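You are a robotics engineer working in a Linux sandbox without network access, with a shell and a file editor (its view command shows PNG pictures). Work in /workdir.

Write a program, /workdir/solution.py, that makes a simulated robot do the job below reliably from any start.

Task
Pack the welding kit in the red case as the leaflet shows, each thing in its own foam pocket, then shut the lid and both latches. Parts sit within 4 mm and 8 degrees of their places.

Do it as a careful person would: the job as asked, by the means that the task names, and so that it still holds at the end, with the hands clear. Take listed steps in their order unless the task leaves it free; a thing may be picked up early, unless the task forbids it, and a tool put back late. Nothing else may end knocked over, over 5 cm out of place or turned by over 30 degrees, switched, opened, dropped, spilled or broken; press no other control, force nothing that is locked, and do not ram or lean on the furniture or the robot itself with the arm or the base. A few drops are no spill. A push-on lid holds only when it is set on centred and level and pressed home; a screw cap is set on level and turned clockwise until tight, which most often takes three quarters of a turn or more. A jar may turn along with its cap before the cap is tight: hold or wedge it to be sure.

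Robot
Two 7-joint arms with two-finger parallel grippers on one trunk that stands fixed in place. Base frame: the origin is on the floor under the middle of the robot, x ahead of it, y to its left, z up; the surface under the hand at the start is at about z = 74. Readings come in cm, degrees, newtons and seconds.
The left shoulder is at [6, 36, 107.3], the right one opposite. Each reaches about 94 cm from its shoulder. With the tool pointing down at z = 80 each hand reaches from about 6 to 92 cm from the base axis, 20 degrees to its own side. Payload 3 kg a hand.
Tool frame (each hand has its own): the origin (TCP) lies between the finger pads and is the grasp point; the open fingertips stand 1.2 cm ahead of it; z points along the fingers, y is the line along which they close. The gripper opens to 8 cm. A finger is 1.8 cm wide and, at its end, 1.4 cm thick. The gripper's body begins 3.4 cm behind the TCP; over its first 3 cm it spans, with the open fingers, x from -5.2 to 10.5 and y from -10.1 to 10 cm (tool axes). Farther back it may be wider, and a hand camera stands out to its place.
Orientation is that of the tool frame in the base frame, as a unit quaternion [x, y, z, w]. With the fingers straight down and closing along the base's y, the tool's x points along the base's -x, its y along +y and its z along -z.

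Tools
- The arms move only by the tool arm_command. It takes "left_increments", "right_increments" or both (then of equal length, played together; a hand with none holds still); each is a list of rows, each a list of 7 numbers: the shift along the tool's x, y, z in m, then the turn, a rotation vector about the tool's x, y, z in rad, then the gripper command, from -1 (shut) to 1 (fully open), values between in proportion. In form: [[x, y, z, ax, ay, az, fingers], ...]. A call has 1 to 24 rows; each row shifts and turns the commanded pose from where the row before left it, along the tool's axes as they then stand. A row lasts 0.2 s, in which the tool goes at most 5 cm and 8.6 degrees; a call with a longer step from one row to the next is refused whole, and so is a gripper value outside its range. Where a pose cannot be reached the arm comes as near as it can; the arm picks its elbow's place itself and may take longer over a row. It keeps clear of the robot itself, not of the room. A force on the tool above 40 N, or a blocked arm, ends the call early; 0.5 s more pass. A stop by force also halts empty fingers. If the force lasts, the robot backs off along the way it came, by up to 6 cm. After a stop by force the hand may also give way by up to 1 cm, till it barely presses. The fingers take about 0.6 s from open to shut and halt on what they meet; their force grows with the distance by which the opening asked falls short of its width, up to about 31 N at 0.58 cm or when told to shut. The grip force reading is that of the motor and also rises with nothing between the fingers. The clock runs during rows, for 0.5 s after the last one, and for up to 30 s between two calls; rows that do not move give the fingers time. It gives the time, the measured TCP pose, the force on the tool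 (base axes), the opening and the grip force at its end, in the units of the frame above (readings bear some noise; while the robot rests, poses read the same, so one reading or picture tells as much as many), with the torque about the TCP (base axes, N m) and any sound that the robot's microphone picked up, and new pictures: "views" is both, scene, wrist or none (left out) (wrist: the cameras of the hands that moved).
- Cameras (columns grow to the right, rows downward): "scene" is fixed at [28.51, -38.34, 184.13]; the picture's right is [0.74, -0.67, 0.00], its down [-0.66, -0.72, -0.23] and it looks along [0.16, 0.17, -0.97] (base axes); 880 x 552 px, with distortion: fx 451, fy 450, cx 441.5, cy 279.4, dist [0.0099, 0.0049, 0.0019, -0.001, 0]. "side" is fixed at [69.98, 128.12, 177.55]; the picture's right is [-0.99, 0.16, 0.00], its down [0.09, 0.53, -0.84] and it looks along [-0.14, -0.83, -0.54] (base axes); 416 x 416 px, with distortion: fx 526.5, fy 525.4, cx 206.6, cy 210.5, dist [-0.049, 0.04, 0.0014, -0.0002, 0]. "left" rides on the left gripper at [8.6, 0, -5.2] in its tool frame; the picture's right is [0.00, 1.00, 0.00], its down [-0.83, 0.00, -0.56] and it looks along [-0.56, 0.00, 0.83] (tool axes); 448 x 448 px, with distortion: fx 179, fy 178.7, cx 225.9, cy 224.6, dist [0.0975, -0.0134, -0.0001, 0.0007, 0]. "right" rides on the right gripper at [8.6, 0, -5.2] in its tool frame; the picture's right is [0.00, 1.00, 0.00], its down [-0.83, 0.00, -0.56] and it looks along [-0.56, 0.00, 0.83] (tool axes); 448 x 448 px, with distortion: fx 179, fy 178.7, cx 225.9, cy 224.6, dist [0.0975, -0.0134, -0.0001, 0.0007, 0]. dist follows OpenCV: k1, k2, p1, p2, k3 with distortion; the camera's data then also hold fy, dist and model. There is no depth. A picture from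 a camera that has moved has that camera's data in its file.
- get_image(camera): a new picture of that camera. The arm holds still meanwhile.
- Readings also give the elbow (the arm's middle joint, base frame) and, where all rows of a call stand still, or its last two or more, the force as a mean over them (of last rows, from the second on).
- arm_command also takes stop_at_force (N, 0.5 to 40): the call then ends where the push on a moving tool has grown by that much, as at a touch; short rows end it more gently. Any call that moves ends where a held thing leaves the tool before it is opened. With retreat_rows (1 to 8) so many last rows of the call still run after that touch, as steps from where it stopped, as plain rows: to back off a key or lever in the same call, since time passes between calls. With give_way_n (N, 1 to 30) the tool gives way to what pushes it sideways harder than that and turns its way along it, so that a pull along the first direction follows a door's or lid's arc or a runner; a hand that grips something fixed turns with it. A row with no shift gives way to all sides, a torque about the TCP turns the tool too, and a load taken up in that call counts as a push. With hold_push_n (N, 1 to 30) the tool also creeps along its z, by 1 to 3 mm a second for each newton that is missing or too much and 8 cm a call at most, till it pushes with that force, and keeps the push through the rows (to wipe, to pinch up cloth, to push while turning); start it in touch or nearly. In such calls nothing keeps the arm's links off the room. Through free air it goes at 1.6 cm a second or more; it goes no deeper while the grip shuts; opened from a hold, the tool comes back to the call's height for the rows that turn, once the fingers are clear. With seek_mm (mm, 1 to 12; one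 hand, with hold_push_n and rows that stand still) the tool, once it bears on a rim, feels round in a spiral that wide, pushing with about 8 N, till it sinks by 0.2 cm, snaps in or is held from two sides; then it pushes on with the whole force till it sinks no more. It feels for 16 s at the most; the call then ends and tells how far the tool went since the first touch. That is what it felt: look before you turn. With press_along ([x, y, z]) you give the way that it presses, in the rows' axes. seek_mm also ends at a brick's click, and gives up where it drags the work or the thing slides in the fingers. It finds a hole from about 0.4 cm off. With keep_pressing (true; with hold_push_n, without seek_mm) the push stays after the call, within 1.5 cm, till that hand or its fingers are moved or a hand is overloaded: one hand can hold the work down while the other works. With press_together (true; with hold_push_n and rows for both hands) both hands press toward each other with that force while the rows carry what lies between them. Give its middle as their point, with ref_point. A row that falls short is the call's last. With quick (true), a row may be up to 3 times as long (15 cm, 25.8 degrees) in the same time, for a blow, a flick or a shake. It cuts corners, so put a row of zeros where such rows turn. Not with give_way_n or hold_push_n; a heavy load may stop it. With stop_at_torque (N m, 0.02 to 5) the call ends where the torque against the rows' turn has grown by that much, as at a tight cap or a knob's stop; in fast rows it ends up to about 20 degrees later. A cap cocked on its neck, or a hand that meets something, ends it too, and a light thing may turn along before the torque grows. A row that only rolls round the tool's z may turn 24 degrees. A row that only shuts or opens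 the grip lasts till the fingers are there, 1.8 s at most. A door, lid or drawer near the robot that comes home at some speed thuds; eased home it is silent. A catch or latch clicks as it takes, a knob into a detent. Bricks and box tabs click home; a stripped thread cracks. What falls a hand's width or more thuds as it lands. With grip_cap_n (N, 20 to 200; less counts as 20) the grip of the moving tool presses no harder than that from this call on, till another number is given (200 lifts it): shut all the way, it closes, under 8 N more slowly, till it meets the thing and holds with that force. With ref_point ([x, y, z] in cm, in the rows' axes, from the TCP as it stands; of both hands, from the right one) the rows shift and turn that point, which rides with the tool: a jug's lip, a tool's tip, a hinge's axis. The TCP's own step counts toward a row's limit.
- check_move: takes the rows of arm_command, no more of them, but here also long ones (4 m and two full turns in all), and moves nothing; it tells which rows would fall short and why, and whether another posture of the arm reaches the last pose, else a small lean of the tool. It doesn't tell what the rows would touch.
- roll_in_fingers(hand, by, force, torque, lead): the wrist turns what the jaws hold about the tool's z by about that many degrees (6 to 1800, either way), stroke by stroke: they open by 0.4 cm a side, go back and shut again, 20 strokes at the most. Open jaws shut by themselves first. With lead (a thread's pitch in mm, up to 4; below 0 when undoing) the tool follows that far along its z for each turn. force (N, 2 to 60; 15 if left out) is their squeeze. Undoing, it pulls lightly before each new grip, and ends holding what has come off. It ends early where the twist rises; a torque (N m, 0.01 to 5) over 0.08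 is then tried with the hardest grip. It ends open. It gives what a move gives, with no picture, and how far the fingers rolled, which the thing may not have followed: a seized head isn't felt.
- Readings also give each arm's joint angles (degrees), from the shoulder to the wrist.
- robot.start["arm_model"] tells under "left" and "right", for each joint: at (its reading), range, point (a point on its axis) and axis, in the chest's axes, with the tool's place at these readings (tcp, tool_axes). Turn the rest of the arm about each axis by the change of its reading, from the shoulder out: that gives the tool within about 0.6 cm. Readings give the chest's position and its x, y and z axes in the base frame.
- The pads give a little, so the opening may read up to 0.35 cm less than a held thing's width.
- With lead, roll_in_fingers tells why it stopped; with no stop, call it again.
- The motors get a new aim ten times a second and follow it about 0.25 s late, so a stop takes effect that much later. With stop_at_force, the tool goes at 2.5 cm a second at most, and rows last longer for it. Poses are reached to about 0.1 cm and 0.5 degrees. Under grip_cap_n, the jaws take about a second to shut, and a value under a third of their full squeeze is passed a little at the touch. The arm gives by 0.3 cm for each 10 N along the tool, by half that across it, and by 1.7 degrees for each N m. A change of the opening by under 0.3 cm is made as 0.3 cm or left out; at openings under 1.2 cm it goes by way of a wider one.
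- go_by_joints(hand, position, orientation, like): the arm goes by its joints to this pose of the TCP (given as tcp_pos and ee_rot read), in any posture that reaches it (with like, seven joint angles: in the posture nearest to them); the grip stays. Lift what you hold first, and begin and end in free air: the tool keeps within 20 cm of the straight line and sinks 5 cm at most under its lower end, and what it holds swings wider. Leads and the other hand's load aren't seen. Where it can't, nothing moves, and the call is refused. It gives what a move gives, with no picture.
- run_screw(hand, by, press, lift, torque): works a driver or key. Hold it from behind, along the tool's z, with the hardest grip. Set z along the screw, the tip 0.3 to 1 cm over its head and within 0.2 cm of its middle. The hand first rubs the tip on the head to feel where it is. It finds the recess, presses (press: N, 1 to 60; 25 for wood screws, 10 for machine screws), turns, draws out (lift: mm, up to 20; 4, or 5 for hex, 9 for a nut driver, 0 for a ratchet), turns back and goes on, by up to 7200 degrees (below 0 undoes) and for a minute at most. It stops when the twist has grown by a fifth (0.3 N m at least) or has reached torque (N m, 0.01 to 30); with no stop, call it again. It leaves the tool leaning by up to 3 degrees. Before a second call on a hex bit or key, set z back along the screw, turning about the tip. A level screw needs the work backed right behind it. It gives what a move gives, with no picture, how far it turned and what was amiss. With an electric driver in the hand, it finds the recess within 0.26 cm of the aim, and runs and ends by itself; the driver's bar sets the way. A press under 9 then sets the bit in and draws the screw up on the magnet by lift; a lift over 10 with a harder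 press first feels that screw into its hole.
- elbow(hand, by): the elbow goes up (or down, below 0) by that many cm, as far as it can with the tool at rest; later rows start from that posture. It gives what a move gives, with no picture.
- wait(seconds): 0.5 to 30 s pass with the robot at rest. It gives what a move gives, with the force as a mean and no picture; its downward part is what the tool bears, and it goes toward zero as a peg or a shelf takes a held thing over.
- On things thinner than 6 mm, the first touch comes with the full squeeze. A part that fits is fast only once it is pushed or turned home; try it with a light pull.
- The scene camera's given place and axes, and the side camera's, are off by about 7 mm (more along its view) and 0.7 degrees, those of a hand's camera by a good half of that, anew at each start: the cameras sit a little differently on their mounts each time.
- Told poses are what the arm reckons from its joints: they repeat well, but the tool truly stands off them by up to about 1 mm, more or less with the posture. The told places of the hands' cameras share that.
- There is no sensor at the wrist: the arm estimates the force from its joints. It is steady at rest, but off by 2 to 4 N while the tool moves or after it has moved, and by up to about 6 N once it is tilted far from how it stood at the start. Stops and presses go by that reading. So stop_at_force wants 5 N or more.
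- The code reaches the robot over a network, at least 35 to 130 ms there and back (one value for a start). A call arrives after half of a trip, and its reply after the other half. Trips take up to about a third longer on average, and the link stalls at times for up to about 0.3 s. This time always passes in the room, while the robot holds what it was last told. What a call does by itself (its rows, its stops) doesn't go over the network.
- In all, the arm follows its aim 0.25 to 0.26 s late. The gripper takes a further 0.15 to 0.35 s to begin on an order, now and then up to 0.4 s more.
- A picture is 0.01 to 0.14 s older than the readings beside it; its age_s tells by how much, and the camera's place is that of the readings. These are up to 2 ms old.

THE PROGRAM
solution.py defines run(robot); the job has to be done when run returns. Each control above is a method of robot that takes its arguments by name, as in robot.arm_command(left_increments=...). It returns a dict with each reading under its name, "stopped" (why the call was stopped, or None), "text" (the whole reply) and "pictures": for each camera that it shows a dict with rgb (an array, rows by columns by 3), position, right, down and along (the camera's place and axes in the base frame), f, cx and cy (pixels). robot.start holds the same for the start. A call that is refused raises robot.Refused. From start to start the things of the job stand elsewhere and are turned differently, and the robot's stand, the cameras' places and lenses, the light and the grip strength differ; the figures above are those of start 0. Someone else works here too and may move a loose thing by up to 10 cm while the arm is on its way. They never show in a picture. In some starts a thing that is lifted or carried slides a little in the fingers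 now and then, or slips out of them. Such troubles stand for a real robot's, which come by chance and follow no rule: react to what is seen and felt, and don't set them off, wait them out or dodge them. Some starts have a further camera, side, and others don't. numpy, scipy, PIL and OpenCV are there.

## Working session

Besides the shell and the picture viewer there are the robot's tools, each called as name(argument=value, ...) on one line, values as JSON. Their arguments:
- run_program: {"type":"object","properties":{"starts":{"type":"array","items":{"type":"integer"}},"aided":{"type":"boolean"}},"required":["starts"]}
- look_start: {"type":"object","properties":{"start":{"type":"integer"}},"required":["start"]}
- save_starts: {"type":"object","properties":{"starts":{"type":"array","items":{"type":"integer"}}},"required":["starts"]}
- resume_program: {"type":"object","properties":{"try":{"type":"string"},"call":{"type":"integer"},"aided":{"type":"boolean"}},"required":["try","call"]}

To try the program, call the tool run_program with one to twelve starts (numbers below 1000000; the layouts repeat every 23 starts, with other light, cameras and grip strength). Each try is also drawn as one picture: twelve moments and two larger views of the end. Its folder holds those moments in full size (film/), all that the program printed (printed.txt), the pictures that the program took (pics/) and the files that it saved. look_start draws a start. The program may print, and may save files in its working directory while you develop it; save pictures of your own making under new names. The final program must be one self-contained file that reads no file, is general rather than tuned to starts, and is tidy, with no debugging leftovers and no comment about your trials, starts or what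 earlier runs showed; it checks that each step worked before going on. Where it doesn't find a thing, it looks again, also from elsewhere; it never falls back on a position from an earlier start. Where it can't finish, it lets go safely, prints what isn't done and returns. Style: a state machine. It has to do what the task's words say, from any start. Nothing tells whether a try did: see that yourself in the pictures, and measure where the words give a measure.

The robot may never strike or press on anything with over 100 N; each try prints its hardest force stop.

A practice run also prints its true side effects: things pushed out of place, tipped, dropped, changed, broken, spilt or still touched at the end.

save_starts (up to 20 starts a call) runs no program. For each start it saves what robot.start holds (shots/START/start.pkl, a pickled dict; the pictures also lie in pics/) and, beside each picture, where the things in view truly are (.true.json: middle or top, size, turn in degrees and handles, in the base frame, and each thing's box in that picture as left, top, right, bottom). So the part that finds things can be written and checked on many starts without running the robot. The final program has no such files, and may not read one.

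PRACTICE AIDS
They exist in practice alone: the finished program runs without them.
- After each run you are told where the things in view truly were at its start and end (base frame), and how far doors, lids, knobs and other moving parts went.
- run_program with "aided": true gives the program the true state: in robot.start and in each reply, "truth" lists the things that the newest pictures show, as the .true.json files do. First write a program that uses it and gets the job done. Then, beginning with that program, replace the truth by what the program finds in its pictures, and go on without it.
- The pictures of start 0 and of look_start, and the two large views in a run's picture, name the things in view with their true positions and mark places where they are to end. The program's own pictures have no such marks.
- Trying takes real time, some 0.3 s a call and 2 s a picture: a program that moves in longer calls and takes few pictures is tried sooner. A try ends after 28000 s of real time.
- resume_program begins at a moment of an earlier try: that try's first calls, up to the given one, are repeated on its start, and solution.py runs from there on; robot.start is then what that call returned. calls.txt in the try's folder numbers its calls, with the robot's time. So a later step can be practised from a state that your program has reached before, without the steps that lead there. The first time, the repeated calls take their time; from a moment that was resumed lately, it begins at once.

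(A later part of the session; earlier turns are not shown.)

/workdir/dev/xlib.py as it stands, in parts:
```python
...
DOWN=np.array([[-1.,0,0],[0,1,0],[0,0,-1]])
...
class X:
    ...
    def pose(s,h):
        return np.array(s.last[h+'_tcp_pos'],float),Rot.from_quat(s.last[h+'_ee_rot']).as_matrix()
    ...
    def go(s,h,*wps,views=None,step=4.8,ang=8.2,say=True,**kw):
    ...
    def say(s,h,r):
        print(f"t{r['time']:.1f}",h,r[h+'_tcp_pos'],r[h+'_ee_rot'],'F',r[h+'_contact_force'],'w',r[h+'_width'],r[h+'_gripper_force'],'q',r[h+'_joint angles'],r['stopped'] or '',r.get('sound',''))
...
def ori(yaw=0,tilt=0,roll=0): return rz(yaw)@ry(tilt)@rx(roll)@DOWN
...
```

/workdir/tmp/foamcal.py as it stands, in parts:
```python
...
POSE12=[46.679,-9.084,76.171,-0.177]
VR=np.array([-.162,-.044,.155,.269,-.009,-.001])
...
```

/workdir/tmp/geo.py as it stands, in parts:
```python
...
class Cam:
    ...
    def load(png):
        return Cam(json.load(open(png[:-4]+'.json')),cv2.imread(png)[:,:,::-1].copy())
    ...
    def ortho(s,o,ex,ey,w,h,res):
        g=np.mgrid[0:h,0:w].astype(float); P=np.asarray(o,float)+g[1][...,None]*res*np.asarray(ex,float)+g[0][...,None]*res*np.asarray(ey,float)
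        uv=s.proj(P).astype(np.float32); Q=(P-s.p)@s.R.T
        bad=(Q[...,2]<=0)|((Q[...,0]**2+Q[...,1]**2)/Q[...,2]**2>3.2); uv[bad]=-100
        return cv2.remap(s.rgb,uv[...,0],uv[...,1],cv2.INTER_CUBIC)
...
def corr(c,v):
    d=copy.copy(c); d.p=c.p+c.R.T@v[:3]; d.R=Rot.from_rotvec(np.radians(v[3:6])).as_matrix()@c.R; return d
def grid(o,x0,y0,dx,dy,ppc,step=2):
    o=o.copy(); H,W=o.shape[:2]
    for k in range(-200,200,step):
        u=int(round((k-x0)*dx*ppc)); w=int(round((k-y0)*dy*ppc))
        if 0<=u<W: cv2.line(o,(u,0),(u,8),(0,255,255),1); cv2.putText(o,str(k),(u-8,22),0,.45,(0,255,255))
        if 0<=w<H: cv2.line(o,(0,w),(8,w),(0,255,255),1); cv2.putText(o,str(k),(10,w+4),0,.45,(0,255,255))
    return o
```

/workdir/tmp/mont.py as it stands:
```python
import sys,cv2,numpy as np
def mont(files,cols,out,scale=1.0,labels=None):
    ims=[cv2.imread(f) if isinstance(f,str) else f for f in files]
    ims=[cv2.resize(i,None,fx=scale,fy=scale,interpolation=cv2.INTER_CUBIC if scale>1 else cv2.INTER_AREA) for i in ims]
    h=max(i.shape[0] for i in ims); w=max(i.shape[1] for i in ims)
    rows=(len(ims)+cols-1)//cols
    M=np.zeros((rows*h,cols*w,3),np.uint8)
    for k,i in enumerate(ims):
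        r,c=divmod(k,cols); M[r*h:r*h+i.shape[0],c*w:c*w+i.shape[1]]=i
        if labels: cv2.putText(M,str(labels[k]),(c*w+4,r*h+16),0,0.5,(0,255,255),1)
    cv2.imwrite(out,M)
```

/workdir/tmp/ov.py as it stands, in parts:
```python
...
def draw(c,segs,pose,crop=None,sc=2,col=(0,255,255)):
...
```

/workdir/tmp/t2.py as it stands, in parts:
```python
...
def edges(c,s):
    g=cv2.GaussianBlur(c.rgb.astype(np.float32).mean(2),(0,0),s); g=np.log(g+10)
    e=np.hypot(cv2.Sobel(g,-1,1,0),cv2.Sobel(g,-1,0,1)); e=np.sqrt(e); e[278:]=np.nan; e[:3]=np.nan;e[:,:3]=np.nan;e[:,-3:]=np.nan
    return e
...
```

```bash
cd /workdir/tmp; cat > t7.py <<'E'
from ov import *
import glob
f=sorted(glob.glob('/workdir/runs/006_start12/pics/*_right.png'))[1:6]
cs=[corr(Cam.load(x),VR) for x in f]
ims=[draw(c,[],POSE12,(60,0,400,300),1.75) for c in cs]
mont(ims+[cv2.imread(glob.glob('/workdir/runs/006_start12/pics/*_scene.png')[0])[:525,285:]],3,'a.png')
# ortho in welder frame at several heights
a=np.radians(177); ex=np.array([np.cos(a),np.sin(a),0]); ey=np.array([-np.sin(a),np.cos(a),0])
ims=[]
for c,z in((cs[0],76.0),(cs[1],78.4),(cs[2],76.0)):
    o=c.ortho(np.array([47.9,-45.1,z])-16*ex+7*ey,ex,-ey,1280,560,.025)[:,:,::-1]; o=(255*(o/255)**.65).astype(np.uint8)
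    ims.append(grid(o,-16,7,1,-1,40,1))
mont(ims,1,'b.png')
E
python3 t7.py
```

```text
(no output)
```

View /workdir/tmp/a.png

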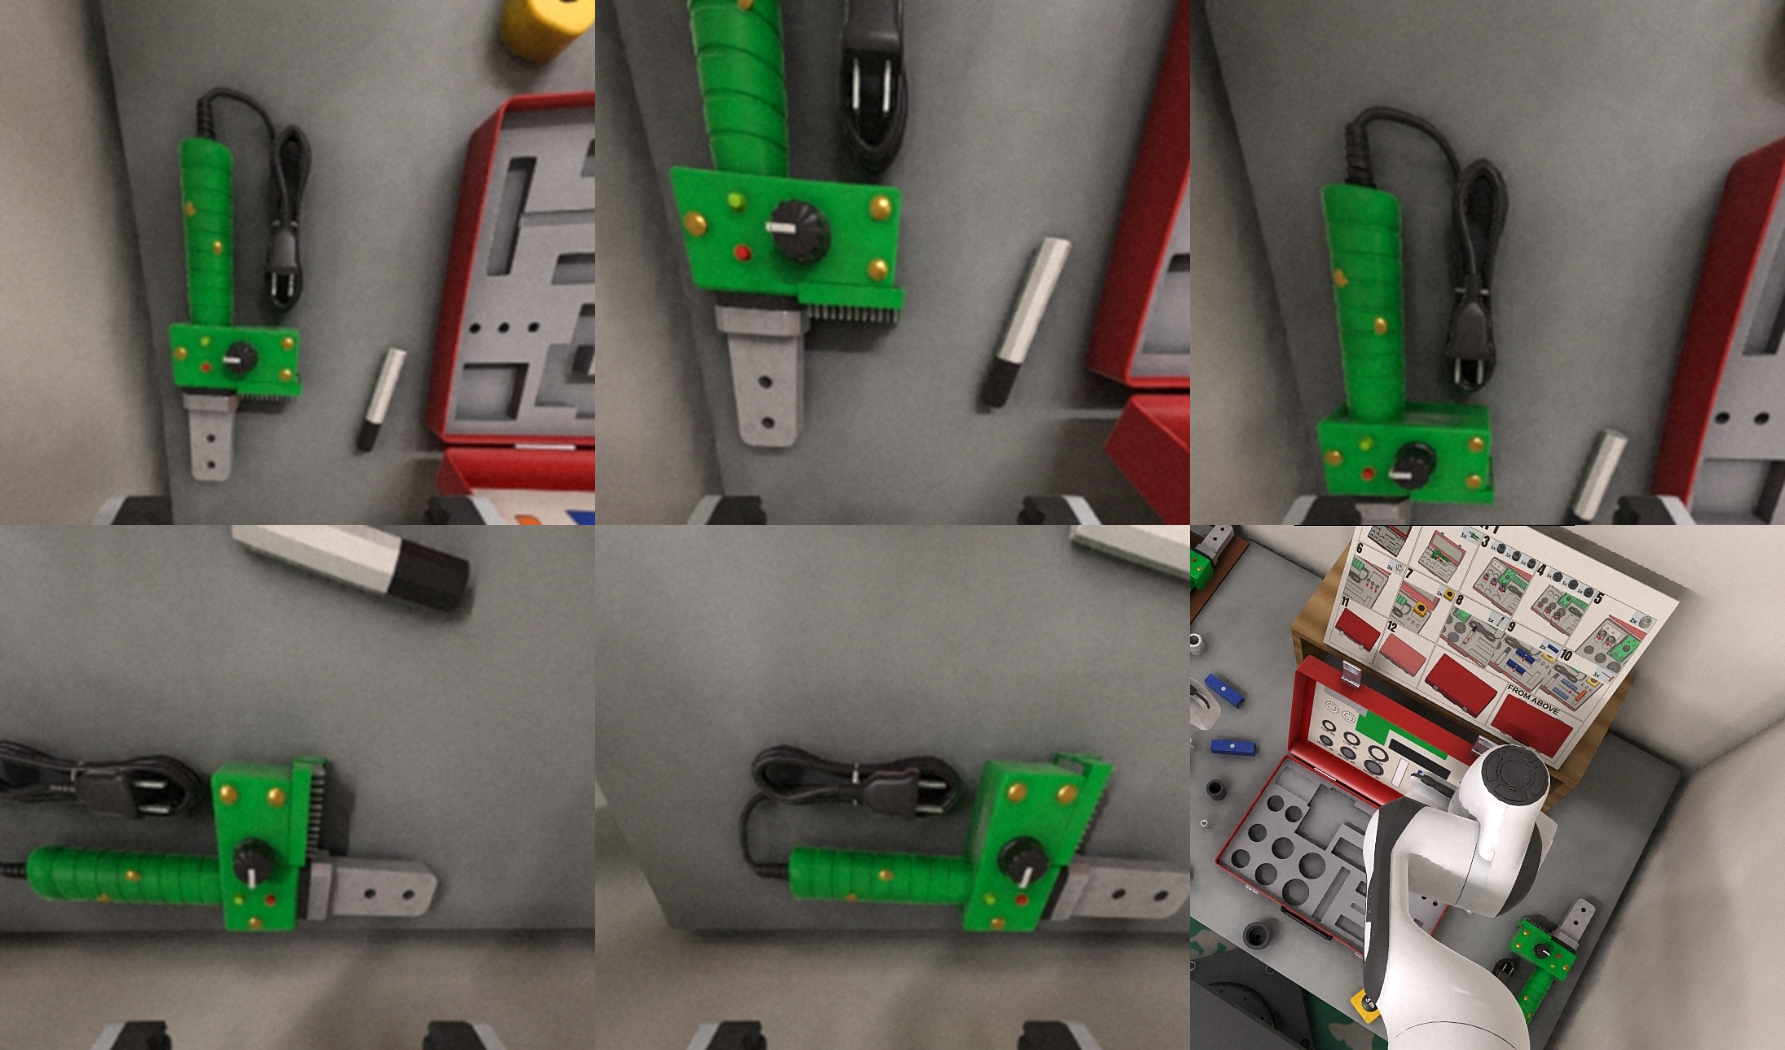

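View /workdir/tmp/b.png

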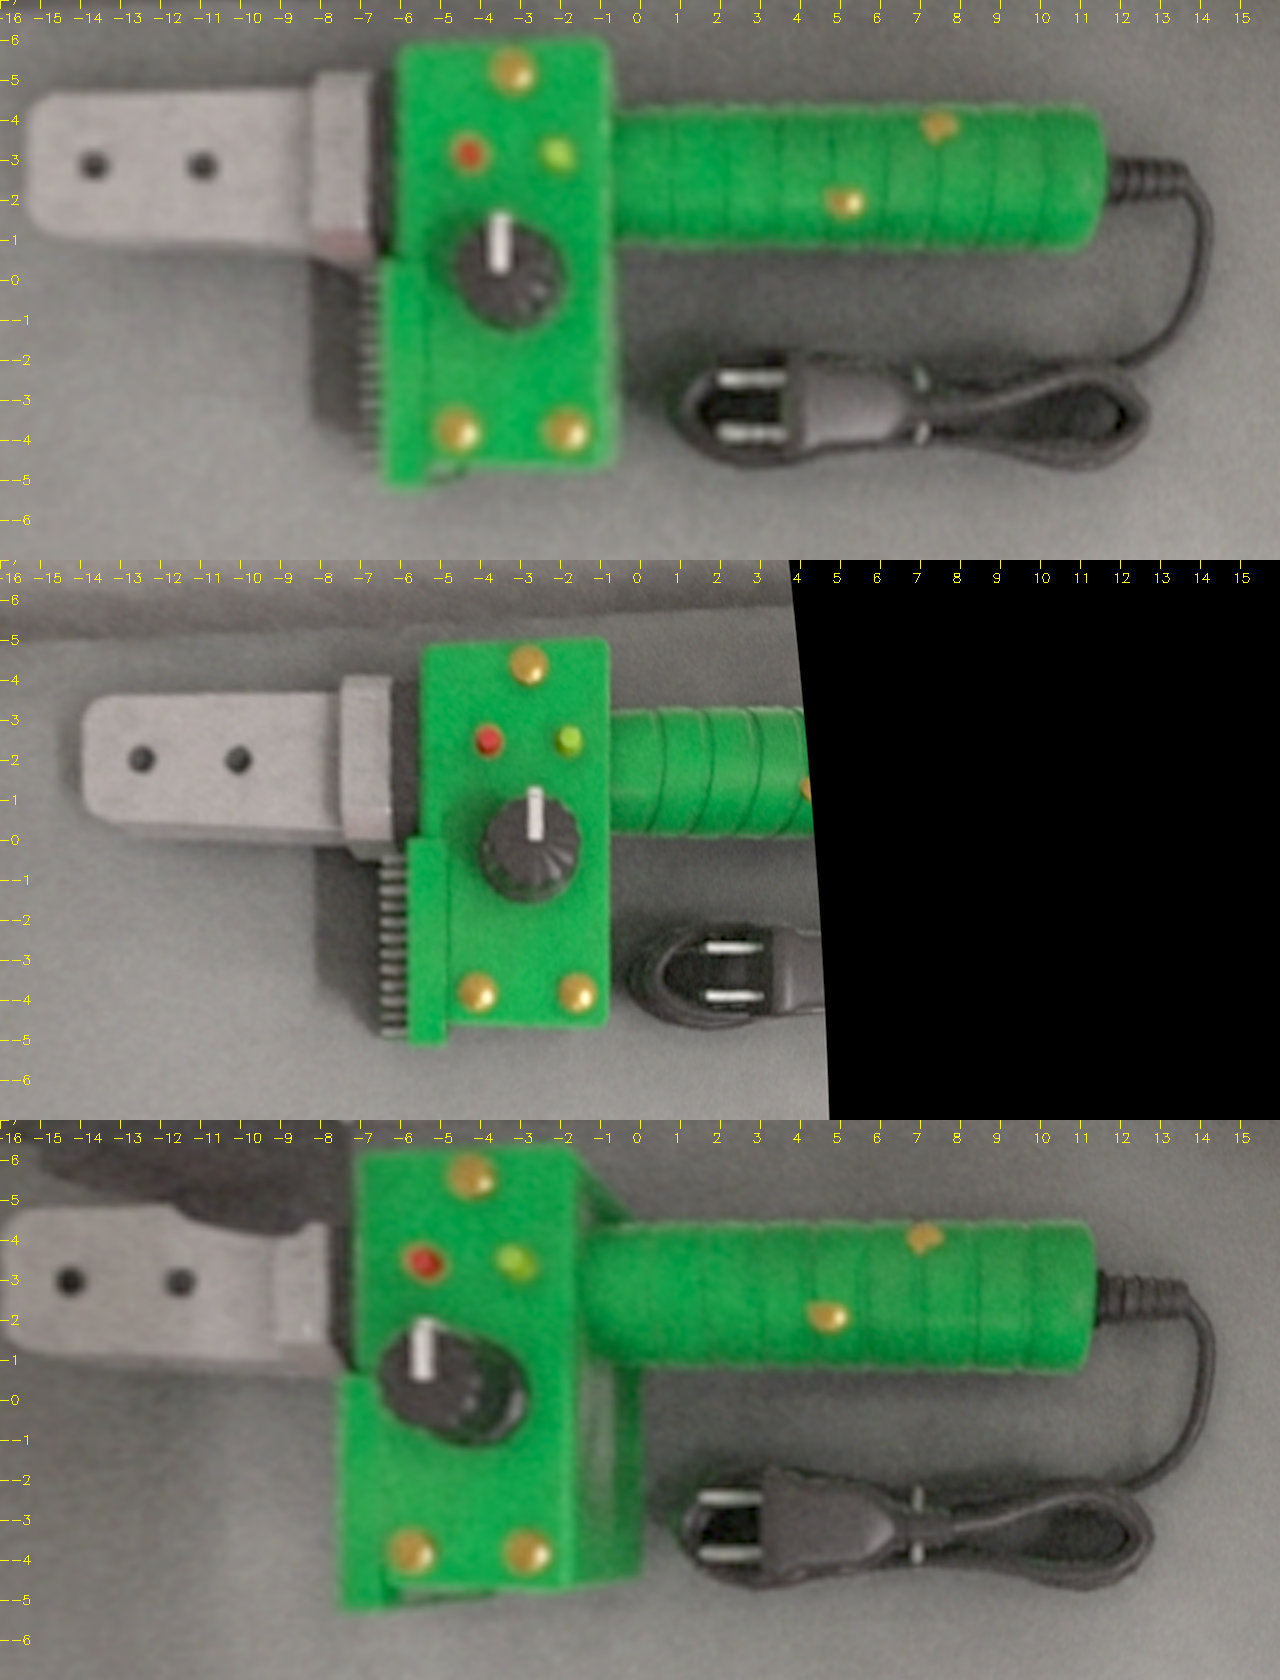

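```bash
cd /workdir; cat > dev/e4.py <<'E'
def run(robot):
    x=X(robot); C=np.array([46.679,-9.084,76.171])
    x.go('left',([40,50,115],DOWN))
    x.go('right',([45,-20,112],DOWN))
    def fork(th,r=21.9,n=1.9,phi=None):
        t=np.radians(th); phi=min(80,th+5) if phi is None else phi
        return C+[12-r*np.cos(t)+n*np.sin(t),3.5,1+r*np.sin(t)+n*np.cos(t)],ori(90,0,phi-90)
    x.go('right',(C+[14,3.5,36],ori(90,0,-10)))
    x.go('right',fork(105,30),views='wrist')
    x.go('right',fork(105),views='wrist',stop_at_force=8)
    for th in (95,85,75,65,55,45,35):
        x.go('right',fork(th+5),fork(th),step=1,ang=3,views='wrist')
        r=robot.wait(seconds=1); x.say('right',r); print(th,r['right_ft_torque'])
        robot.get_image(camera='side')
    x.go('right',fork(35,30),step=1,views='wrist')
    r=robot.wait(seconds=2); print(r['text'])
    robot.get_image(camera='side')
E
cat dev/xlib.py dev/e4.py > solution.py
```

```text
(no output)
```

run_program(starts=[12], aided=true)

```text
start 12: the program ran to its end; ended at 40 s after 29 calls; force stops 0; side effects: kc lid is still touched; picture: runs/007_start12/film.png
truly, at the start (base frame, cm): finished welder with tied flex middle [47.9, -45.1, 76.9], turned 177.0 degrees; small cup die middle [46.1, 17.6, 75.5], turned -43.0 degrees; small nose die middle [46.6, 26.8, 75.7], turned -76.0 degrees; medium cup die middle [65.9, 2.7, 75.6], turned -102.0 degrees; medium nose die middle [29.5, 14.8, 75.8], turned -57.0 degrees; large cup die middle [28.2, -3.0, 75.7], turned -119.0 degrees; large nose die middle [29.5, 22.9, 75.9], turned -77.0 degrees; die bolt middle [39.8, 15.6, 75.6], turned -143.0 degrees; die bolt middle [51.1, 26.7, 75.6], turned -108.0 degrees; die bolt middle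 [29.2, 33.2, 75.6], turned 171.0 degrees; white trial coupler middle [68.3, 37.3, 75.7], turned -166.0 degrees; white trial coupler middle [54.0, 34.5, 75.7], turned 6.0 degrees; blue stand foot middle [54.6, 19.6, 75.1], turned 117.0 degrees; blue stand foot middle [63.2, 27.4, 75.1], turned -97.0 degrees; yellow tape measure middle [28.9, -25.0, 75.3], turned -111.0 degrees; pipe marker middle [55.5, -32.8, 74.7], turned -103.0 degrees
truly, at the end (base frame, cm): finished welder with tied flex middle [47.9, -45.1, 76.9], turned 177.0 degrees; small cup die middle [46.1, 17.6, 75.5], turned -43.0 degrees; small nose die middle [46.6, 26.8, 75.7], turned -76.0 degrees; medium cup die middle [65.9, 2.7, 75.6], turned -102.0 degrees; medium nose die middle [29.5, 14.8, 75.8], turned -57.0 degrees; large cup die middle [18.1, -3.6, 6.3], turned -115.0 degrees; large nose die middle [29.5, 22.9, 75.9], turned -77.0 degrees; die bolt middle [39.8, 15.6, 75.6], turned -143.0 degrees; die bolt middle [51.1, 26.7, 75.6], turned -108.0 degrees; die bolt middle [29.2, 33.2, 75.6], turned 171.0 degrees; white trial coupler middle [68.3, 37.3, 75.7], turned -166.0 degrees; white trial coupler middle [54.0, 34.5, 75.7], turned 6.0 degrees; blue stand foot middle [54.6, 19.6, 75.1], turned 117.0 degrees; blue stand foot middle [63.2, 27.4, 75.1], turned -97.0 degrees; yellow tape measure middle [27.0, -25.4, 75.3], turned -102.0 degrees; pipe marker middle [55.5, -32.8, 74.7], turned -103.0 degrees
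.02, 0.08, 0.08]
t20.1 right [54.8, -5.51, 98.79] [0.706, -0.702, 0.063, -0.061] F [0.2, -0.9, -0.5] w 8.0 0.1 q [21.3, 6.9, 11.9, 125.5, -11.0, 39.8, -49.4]  
t21.7 right [54.8, -5.51, 98.79] [-0.703, 0.706, -0.063, 0.061] F [-0.1, -0.6, -1.0] w 8.0 0.1 q [21.3, 6.9, 11.8, 125.4, -11.1, 39.9, -48.8]  
75 [0.02, 0.03, 0.08]
t24.1 right [51.16, -5.57, 97.74] [-0.694, 0.699, -0.122, 0.122] F [1.5, -0.3, 1.2] w 8.0 0.2 q [23.2, 1.4, 11.5, 136.9, -25.6, 27.5, -33.6]  
t25.7 right [51.16, -5.57, 97.75] [-0.694, 0.699, -0.122, 0.122] F [1.5, -0.3, 1.2] w 8.0 0.1 q [23.2, 1.3, 11.5, 136.9, -25.6, 27.5, -33.6]  
65 [-0.08, 0.25, 0.11]
t27.1 right [47.66, -5.56, 96.17] [-0.681, 0.684, -0.184, 0.184] F [-0.8, -0.4, -1.6] w 8.0 0.1 q [23.3, -1.4, 12.0, 143.8, -54.9, 20.6, -5.1]  
t28.7 right [47.7, -5.56, 96.2] [-0.682, 0.684, -0.184, 0.183] F [-1.2, -0.8, -0.9] w 8.0 0.0 q [23.3, -1.4, 12.0, 143.8, -54.6, 20.6, -5.4]  
55 [-0.09, -0.06, 0.3]
t30.3 right [44.58, -5.63, 94.05] [0.665, -0.663, 0.243, -0.243] F [-0.2, -0.9, -1.6] w 8.0 0.0 q [24.0, -1.7, 14.4, 146.5, -86.2, 23.3, 27.1]  
t31.9 right [44.6, -5.63, 94.06] [0.665, -0.663, 0.242, -0.243] F [-0.4, -0.6, -1.8] w 8.0 0.0 q [24.0, -1.7, 14.4, 146.5, -86.0, 23.2, 26.8]  
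45 [-0.07, 0.06, 0.42]
t33.4 right [41.85, -5.58, 91.29] [-0.642, 0.642, -0.296, 0.298] F [-0.7, -0.8, -2.2] w 8.0 0.0 q [27.3, 0.2, 18.1, 149.6, -104.4, 34.0, 50.4]  
t35.0 right [41.83, -5.6, 91.3] [-0.641, 0.642, -0.297, 0.299] F [-1.2, -1.6, -3.2] w 8.0 0.0 q [27.3, 0.1, 18.1, 149.7, -104.6, 34.2, 50.7]  
35 [-0.1, -0.09, 0.6]
t37.5 right [35.33, -5.67, 95.84] [0.64, -0.639, 0.302, -0.302] F [4.3, 0.8, -7.0] w 8.0 0.1 q [32.0, -15.5, 21.8, 158.9, -87.6, 33.5, 41.2]  
time: 40.1
left_tcp_pos: [40.0, 50.07, 114.96]
left_ee_rot: [0.0, 1.0, 0.0, 0.0]
left_contact_force: [-0.7, 0.5, -0.6]
left_mean force: [-0.73, 0.53, -0.63]
left_ft_torque: [0.04, -0.08, -0.03]
left_width: 8.0
left_gripper_force: 0.0
left_joint angles: [-4.7, -36.0, -14.4, 140.1, -8.7, 75.2, -14.2]
left_elbow: [-6.3, 37.1, 137.6]
right_tcp_pos: [35.32, -5.66, 95.84]
right_ee_rot: [0.64, -0.639, 0.302, -0.302]
right_contact_force: [4.6, 0.4, -7.6]
right_mean force: [4.59, 0.39, -7.58]
right_ft_torque: [-0.2, -0.36, 0.39]
right_width: 8.0
right_gripper_force: 0.2
right_joint angles: [32.0, -15.5, 21.8, 158.9, -87.4, 33.5, 41.0]
right_elbow: [3.5, -34.01, 139.79]
chest position: [0.04, -0.02, 107.3]
chest axes: [[1.0, 0.0, -0.0002], [0.0, 1.0, 0.0], [0.0002, 0.0, 1.0]]
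heard: thud
```

```bash
cd /workdir; head -14 runs/007_start12/printed.txt | cut -c1-150; python3 -c "
import sys,glob; sys.path.insert(0,'tmp')
from mont import *
f=sorted(glob.glob('runs/007_start12/pics/*_side.png'))[1:]
g=sorted(glob.glob('runs/007_start12/pics/*_right.png'))[1:]
mont([cv2.resize(cv2.imread(x)[80:330,60:310],(448,448),interpolation=cv2.INTER_CUBIC) for x in f[::2]+f[-1:]][1:]+[g[1],g[4],g[-2],g[-1]],4,'tmp/a.png')"
```

```text
t2.0 left [39.97, 50.05, 114.98] [0.001, 1.0, -0.002, 0.001] F [-0.2, -0.5, -1.7] w 8.0 0.0 q [-4.6, -36.1, -14.6, 140.1, -8.6, 75.2, -14.4]  
t3.4 right [45.0, -20.05, 111.98] [0.001, 1.0, 0.0, 0.003] F [0.6, -0.4, -0.6] w 8.0 0.0 q [12.4, -24.6, 8.8, 136.4, 3.8, 67.7, 19.1]  
t6.4 right [60.69, -5.47, 112.15] [0.705, -0.704, 0.06, -0.057] F [0.2, -1.6, -0.2] w 8.0 0.1 q [20.0, 7.5, 11.0, 103.9, -7.4, 60.8, -56.2]  
t8.6 right [68.25, -5.57, 105.71] [-0.704, 0.705, -0.061, 0.063] F [0.0, -0.4, 0.1] w 8.0 0.1 q [18.8, 21.5, 9.5, 94.1, -9.6, 55.9, -57.8]  
t12.4 right [66.22, -5.61, 97.82] [-0.704, 0.705, -0.061, 0.063] F [0.8, -0.4, -1.0] w 8.0 0.0 q [19.2, 23.0, 9.2, 103.9, -11.5, 44.8, -55.0]  
t13.8 right [62.45, -5.52, 98.87] [-0.704, 0.705, -0.061, 0.063] F [1.6, 0.1, 0.5] w 8.0 0.0 q [19.7, 16.9, 10.0, 111.4, -11.2, 43.5, -53.2]  
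t15.4 right [62.47, -5.53, 98.86] [-0.704, 0.705, -0.061, 0.063] F [1.0, 0.8, 0.5] w 8.0 0.1 q [19.7, 17.0, 10.0, 111.3, -11.1, 43.6, -53.3]  
95 [-0.08, 0.1, 0.23]
t17.0 right [58.69, -5.69, 99.12] [0.706, -0.702, 0.063, -0.061] F [0.6, -0.4, -0.1] w 8.0 0.0 q [20.3, 11.6, 10.8, 118.5, -11.2, 42.0, -51.7]  
t18.6 right [58.7, -5.68, 99.11] [0.706, -0.702, 0.063, -0.061] F [0.5, -0.4, -0.5] w 8.0 0.0 q [20.3, 11.6, 10.8, 118.5, -11.2, 42.0, -51.7]  
85 [-0.02, 0.08, 0.08]
t20.1 right [54.8, -5.51, 98.79] [0.706, -0.702, 0.063, -0.061] F [0.2, -0.9, -0.5] w 8.0 0.1 q [21.3, 6.9, 11.9, 125.5, -11.0, 39.8, -49.4]  
t21.7 right [54.8, -5.51, 98.79] [-0.703, 0.706, -0.063, 0.061] F [-0.1, -0.6, -1.0] w 8.0 0.1 q [21.3, 6.9, 11.8, 125.4, -11.1, 39.9, -48.8]  
75 [0.02, 0.03, 0.08]
```

View /workdir/tmp/a.png

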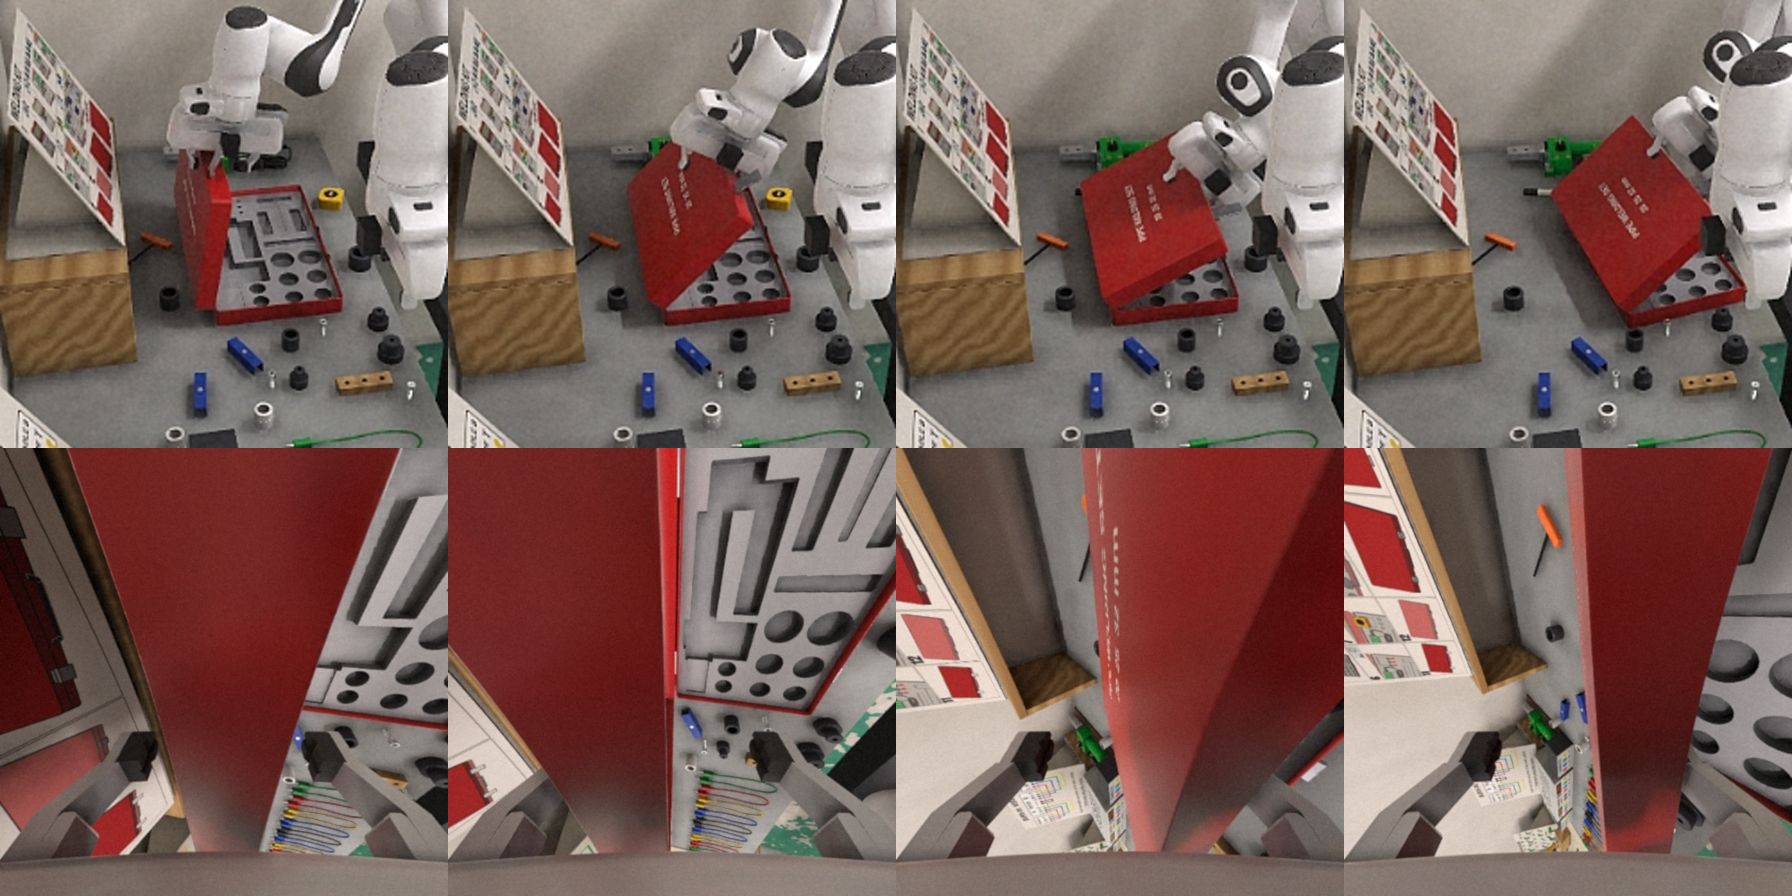

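```bash
cd /workdir
cat > dev/e5.py <<'E'
def run(robot):
    x=X(robot); C=np.array([46.679,-9.084,76.171])
    x.go('left',([40,50,115],DOWN))
    x.go('right',([45,-20,112],DOWN))
    def flap(th,r=28.2,n=1.55,tilt=-10,v=-11.05):
        t=np.radians(th)
        return C+[12-r*np.cos(t)+n*np.sin(t),v,1+r*np.sin(t)+n*np.cos(t)],ori(0,tilt)
    x.go('right',flap(105,33)+(0.3,))
    x.go('right',flap(105),views='wrist',stop_at_force=8)
    x.go('right',(None,None,-1),views='wrist',grip_cap_n=20)
    for th in (90,75,60,45,30,15,5,2,0):
        x.go('right',*[flap(t) for t in ((th+10,th+5,th) if th>10 else (th,))],step=1,ang=3,views='wrist' if th in(60,15,0) else None,stop_at_force=15)
        print(th,x.last['right_ft_torque'],[l for l in x.last['text'].split('\n') if 'heard' in l])
    x.go('right',(None,None,.5),views='wrist')
    x.go('right',(x.pose('right')[0]+[0,0,10],None),views='wrist')
    x.go('right',(C+[-14,-11,14],ori(0,0)),views='wrist')
    x.go('right',(C+[-14,-2,12],ori(-90,-10)),views='wrist')
    x.go('right',(C+[-14,-18,12],ori(90,-10)),views='wrist')
    x.go('right',(C+[-18,-11,14],ori(0,-30)),views='both')
E
cat dev/xlib.py dev/e5.py > solution.py
```

```text
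(no output)
```

run_program(starts=[12], aided=true)

```text
start 12: the program ran to its end; ended at 49 s after 20 calls; force stops 0; side effects: none; picture: runs/008_start12/film.png
truly, at the start (base frame, cm): finished welder with tied flex middle [47.9, -45.1, 76.9], turned 177.0 degrees; small cup die middle [46.1, 17.6, 75.5], turned -43.0 degrees; small nose die middle [46.6, 26.8, 75.7], turned -76.0 degrees; medium cup die middle [65.9, 2.7, 75.6], turned -102.0 degrees; medium nose die middle [29.5, 14.8, 75.8], turned -57.0 degrees; large cup die middle [28.2, -3.0, 75.7], turned -119.0 degrees; large nose die middle [29.5, 22.9, 75.9], turned -77.0 degrees; die bolt middle [39.8, 15.6, 75.6], turned -143.0 degrees; die bolt middle [51.1, 26.7, 75.6], turned -108.0 degrees; die bolt middle [29.2, 33.2, 75.6], turned 171.0 degrees; white trial coupler middle [68.3, 37.3, 75.7], turned -166.0 degrees; white trial coupler middle [54.0, 34.5, 75.7], turned 6.0 degrees; blue stand foot middle [54.6, 19.6, 75.1], turned 117.0 degrees; blue stand foot middle [63.2, 27.4, 75.1], turned -97.0 degrees; yellow tape measure middle [28.9, -25.0, 75.3], turned -111.0 degrees; pipe marker middle [55.5, -32.8, 74.7], turned -103.0 degrees
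truly, at the end (base frame, cm): finished welder with tied flex middle [47.9, -45.1, 76.9], turned 177.0 degrees; small cup die middle [46.1, 17.6, 75.5], turned -43.0 degrees; small nose die middle [46.6, 26.8, 75.7], turned -76.0 degrees; medium cup die middle [65.9, 2.7, 75.6], turned -102.0 degrees; medium nose die middle [29.5, 14.8, 75.8], turned -57.0 degrees; large cup die middle [28.2, -3.0, 75.7], turned -119.0 degrees; large nose die middle [29.5, 22.9, 75.9], turned -77.0 degrees; die bolt middle [39.8, 15.6, 75.6], turned -143.0 degrees; die bolt middle [51.1, 26.7, 75.6], turned -108.0 degrees; die bolt middle [29.2, 33.2, 75.6], turned 171.0 degrees; white trial coupler middle [68.3, 37.3, 75.7], turned -166.0 degrees; white trial coupler middle [54.0, 34.5, 75.7], turned 6.0 degrees; blue stand foot middle [54.6, 19.6, 75.1], turned 117.0 degrees; blue stand foot middle [63.2, 27.4, 75.1], turned -97.0 degrees; yellow tape measure middle [28.9, -25.0, 75.3], turned -111.0 degrees; pipe marker middle [55.5, -32.8, 74.7], turned -103.0 degrees
96, 0.003, 0.091] F [-0.3, -0.8, 1.1] w 2.99 18.0 q [8.4, 11.7, 6.9, 111.1, -5.2, 47.1, 17.9]  
t12.8 right [60.26, -20.09, 105.44] [0.001, 0.996, 0.0, 0.089] F [3.1, 0.4, 1.0] w 2.99 17.9 q [9.2, -0.6, 7.7, 124.6, -4.0, 46.3, 19.6]  
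90 [0.1, 0.21, 0.06] []
t16.4 right [52.83, -20.09, 104.88] [0.001, 0.996, -0.001, 0.087] F [2.5, 2.0, 1.3] w 2.99 17.3 q [10.6, -12.1, 8.9, 138.2, -2.2, 44.3, 21.0]  
75 [0.11, 0.25, 0.13] []
t19.9 right [45.86, -20.07, 102.35] [0.001, 0.996, -0.001, 0.088] F [-1.9, 3.5, 3.0] w 2.99 18.0 q [12.6, -21.6, 10.3, 151.4, -0.3, 40.7, 22.9]  
60 [0.13, -0.16, 0.02] []
t23.5 right [39.77, -20.14, 98.14] [-0.001, 0.996, 0.001, 0.086] F [1.7, 7.0, 1.1] w 2.99 17.8 q [15.5, -27.8, 12.1, 163.4, 2.3, 35.0, 24.7]  
45 [0.0, 0.16, 0.08] []
t27.0 right [35.08, -20.25, 92.58] [-0.001, 0.996, 0.002, 0.086] F [5.5, 4.3, -4.1] w 2.99 17.8 q [18.1, -27.3, 14.9, 173.2, 4.3, 24.9, 28.0]  
30 [0.09, 0.13, 0.13] []
t30.5 right [31.85, -20.2, 86.03] [-0.001, 0.996, -0.003, 0.085] F [4.1, -0.5, -2.9] w 2.99 18.1 q [-16.4, -24.3, 70.9, 173.6, 59.2, 17.3, -3.4]  
15 [0.05, -0.11, 0.25] []
t33.7 right [30.76, -20.19, 81.19] [0.0, 0.996, 0.002, 0.089] F [3.7, -2.9, -1.9] w 2.99 17.6 q [-42.9, -31.7, 106.2, 167.5, 95.0, 21.1, -27.5]  
5 [-0.16, -0.05, 0.21] []
t34.9 right [30.58, -20.15, 79.92] [0.0, 0.996, -0.001, 0.089] F [5.7, -4.0, 3.4] w 2.99 17.7 q [-46.8, -34.6, 111.6, 166.1, 100.0, 22.6, -30.2]  
2 [-0.16, -0.03, 0.05] []
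t35.9 right [30.59, -20.11, 78.76] [0.001, 0.996, 0.001, 0.089] F [8.8, -2.1, 7.4] w 2.99 18.3 q [-49.7, -37.5, 115.4, 164.7, 104.6, 24.6, -33.0]  
0 [0.05, -0.12, 0.16] []
t37.7 right [30.59, -20.11, 78.75] [0.001, 0.996, 0.001, 0.088] F [0.1, -0.2, 0.1] w 5.98 0.0 q [-49.7, -37.6, 115.3, 164.7, 104.6, 24.7, -33.0]  
t39.1 right [30.38, -20.01, 88.55] [0.001, 0.996, -0.002, 0.085] F [-1.3, -0.3, -1.0] w 5.98 0.0 q [-15.9, -54.5, 78.1, 173.7, 75.6, 46.4, -9.5]  
t40.1 right [32.69, -20.1, 90.19] [-0.001, 1.0, 0.003, -0.001] F [0.2, -0.5, -1.7] w 5.98 0.1 q [-27.6, -50.3, 71.9, 166.4, 62.7, 55.8, -12.1]  
t43.1 right [32.72, -11.07, 88.14] [0.707, 0.702, -0.064, 0.063] F [1.6, 0.0, 0.0] w 5.98 0.1 q [-34.5, -66.5, 89.1, 151.5, 66.5, 69.7, 90.3]  
t44.9 right [32.76, -14.93, 88.19] [0.912, 0.4, -0.08, 0.036] F [0.4, -0.9, -1.1] w 5.98 0.1 q [-40.7, -88.7, 86.6, 152.7, 77.5, 95.2, 118.8]  
t48.5 right [29.69, -18.71, 89.65] [0.278, 0.933, -0.025, 0.227] F [-2.1, -0.8, -0.2] w 5.98 0.0 q [-3.0, -98.6, 99.7, 173.8, 88.9, 73.9, 37.3]
```

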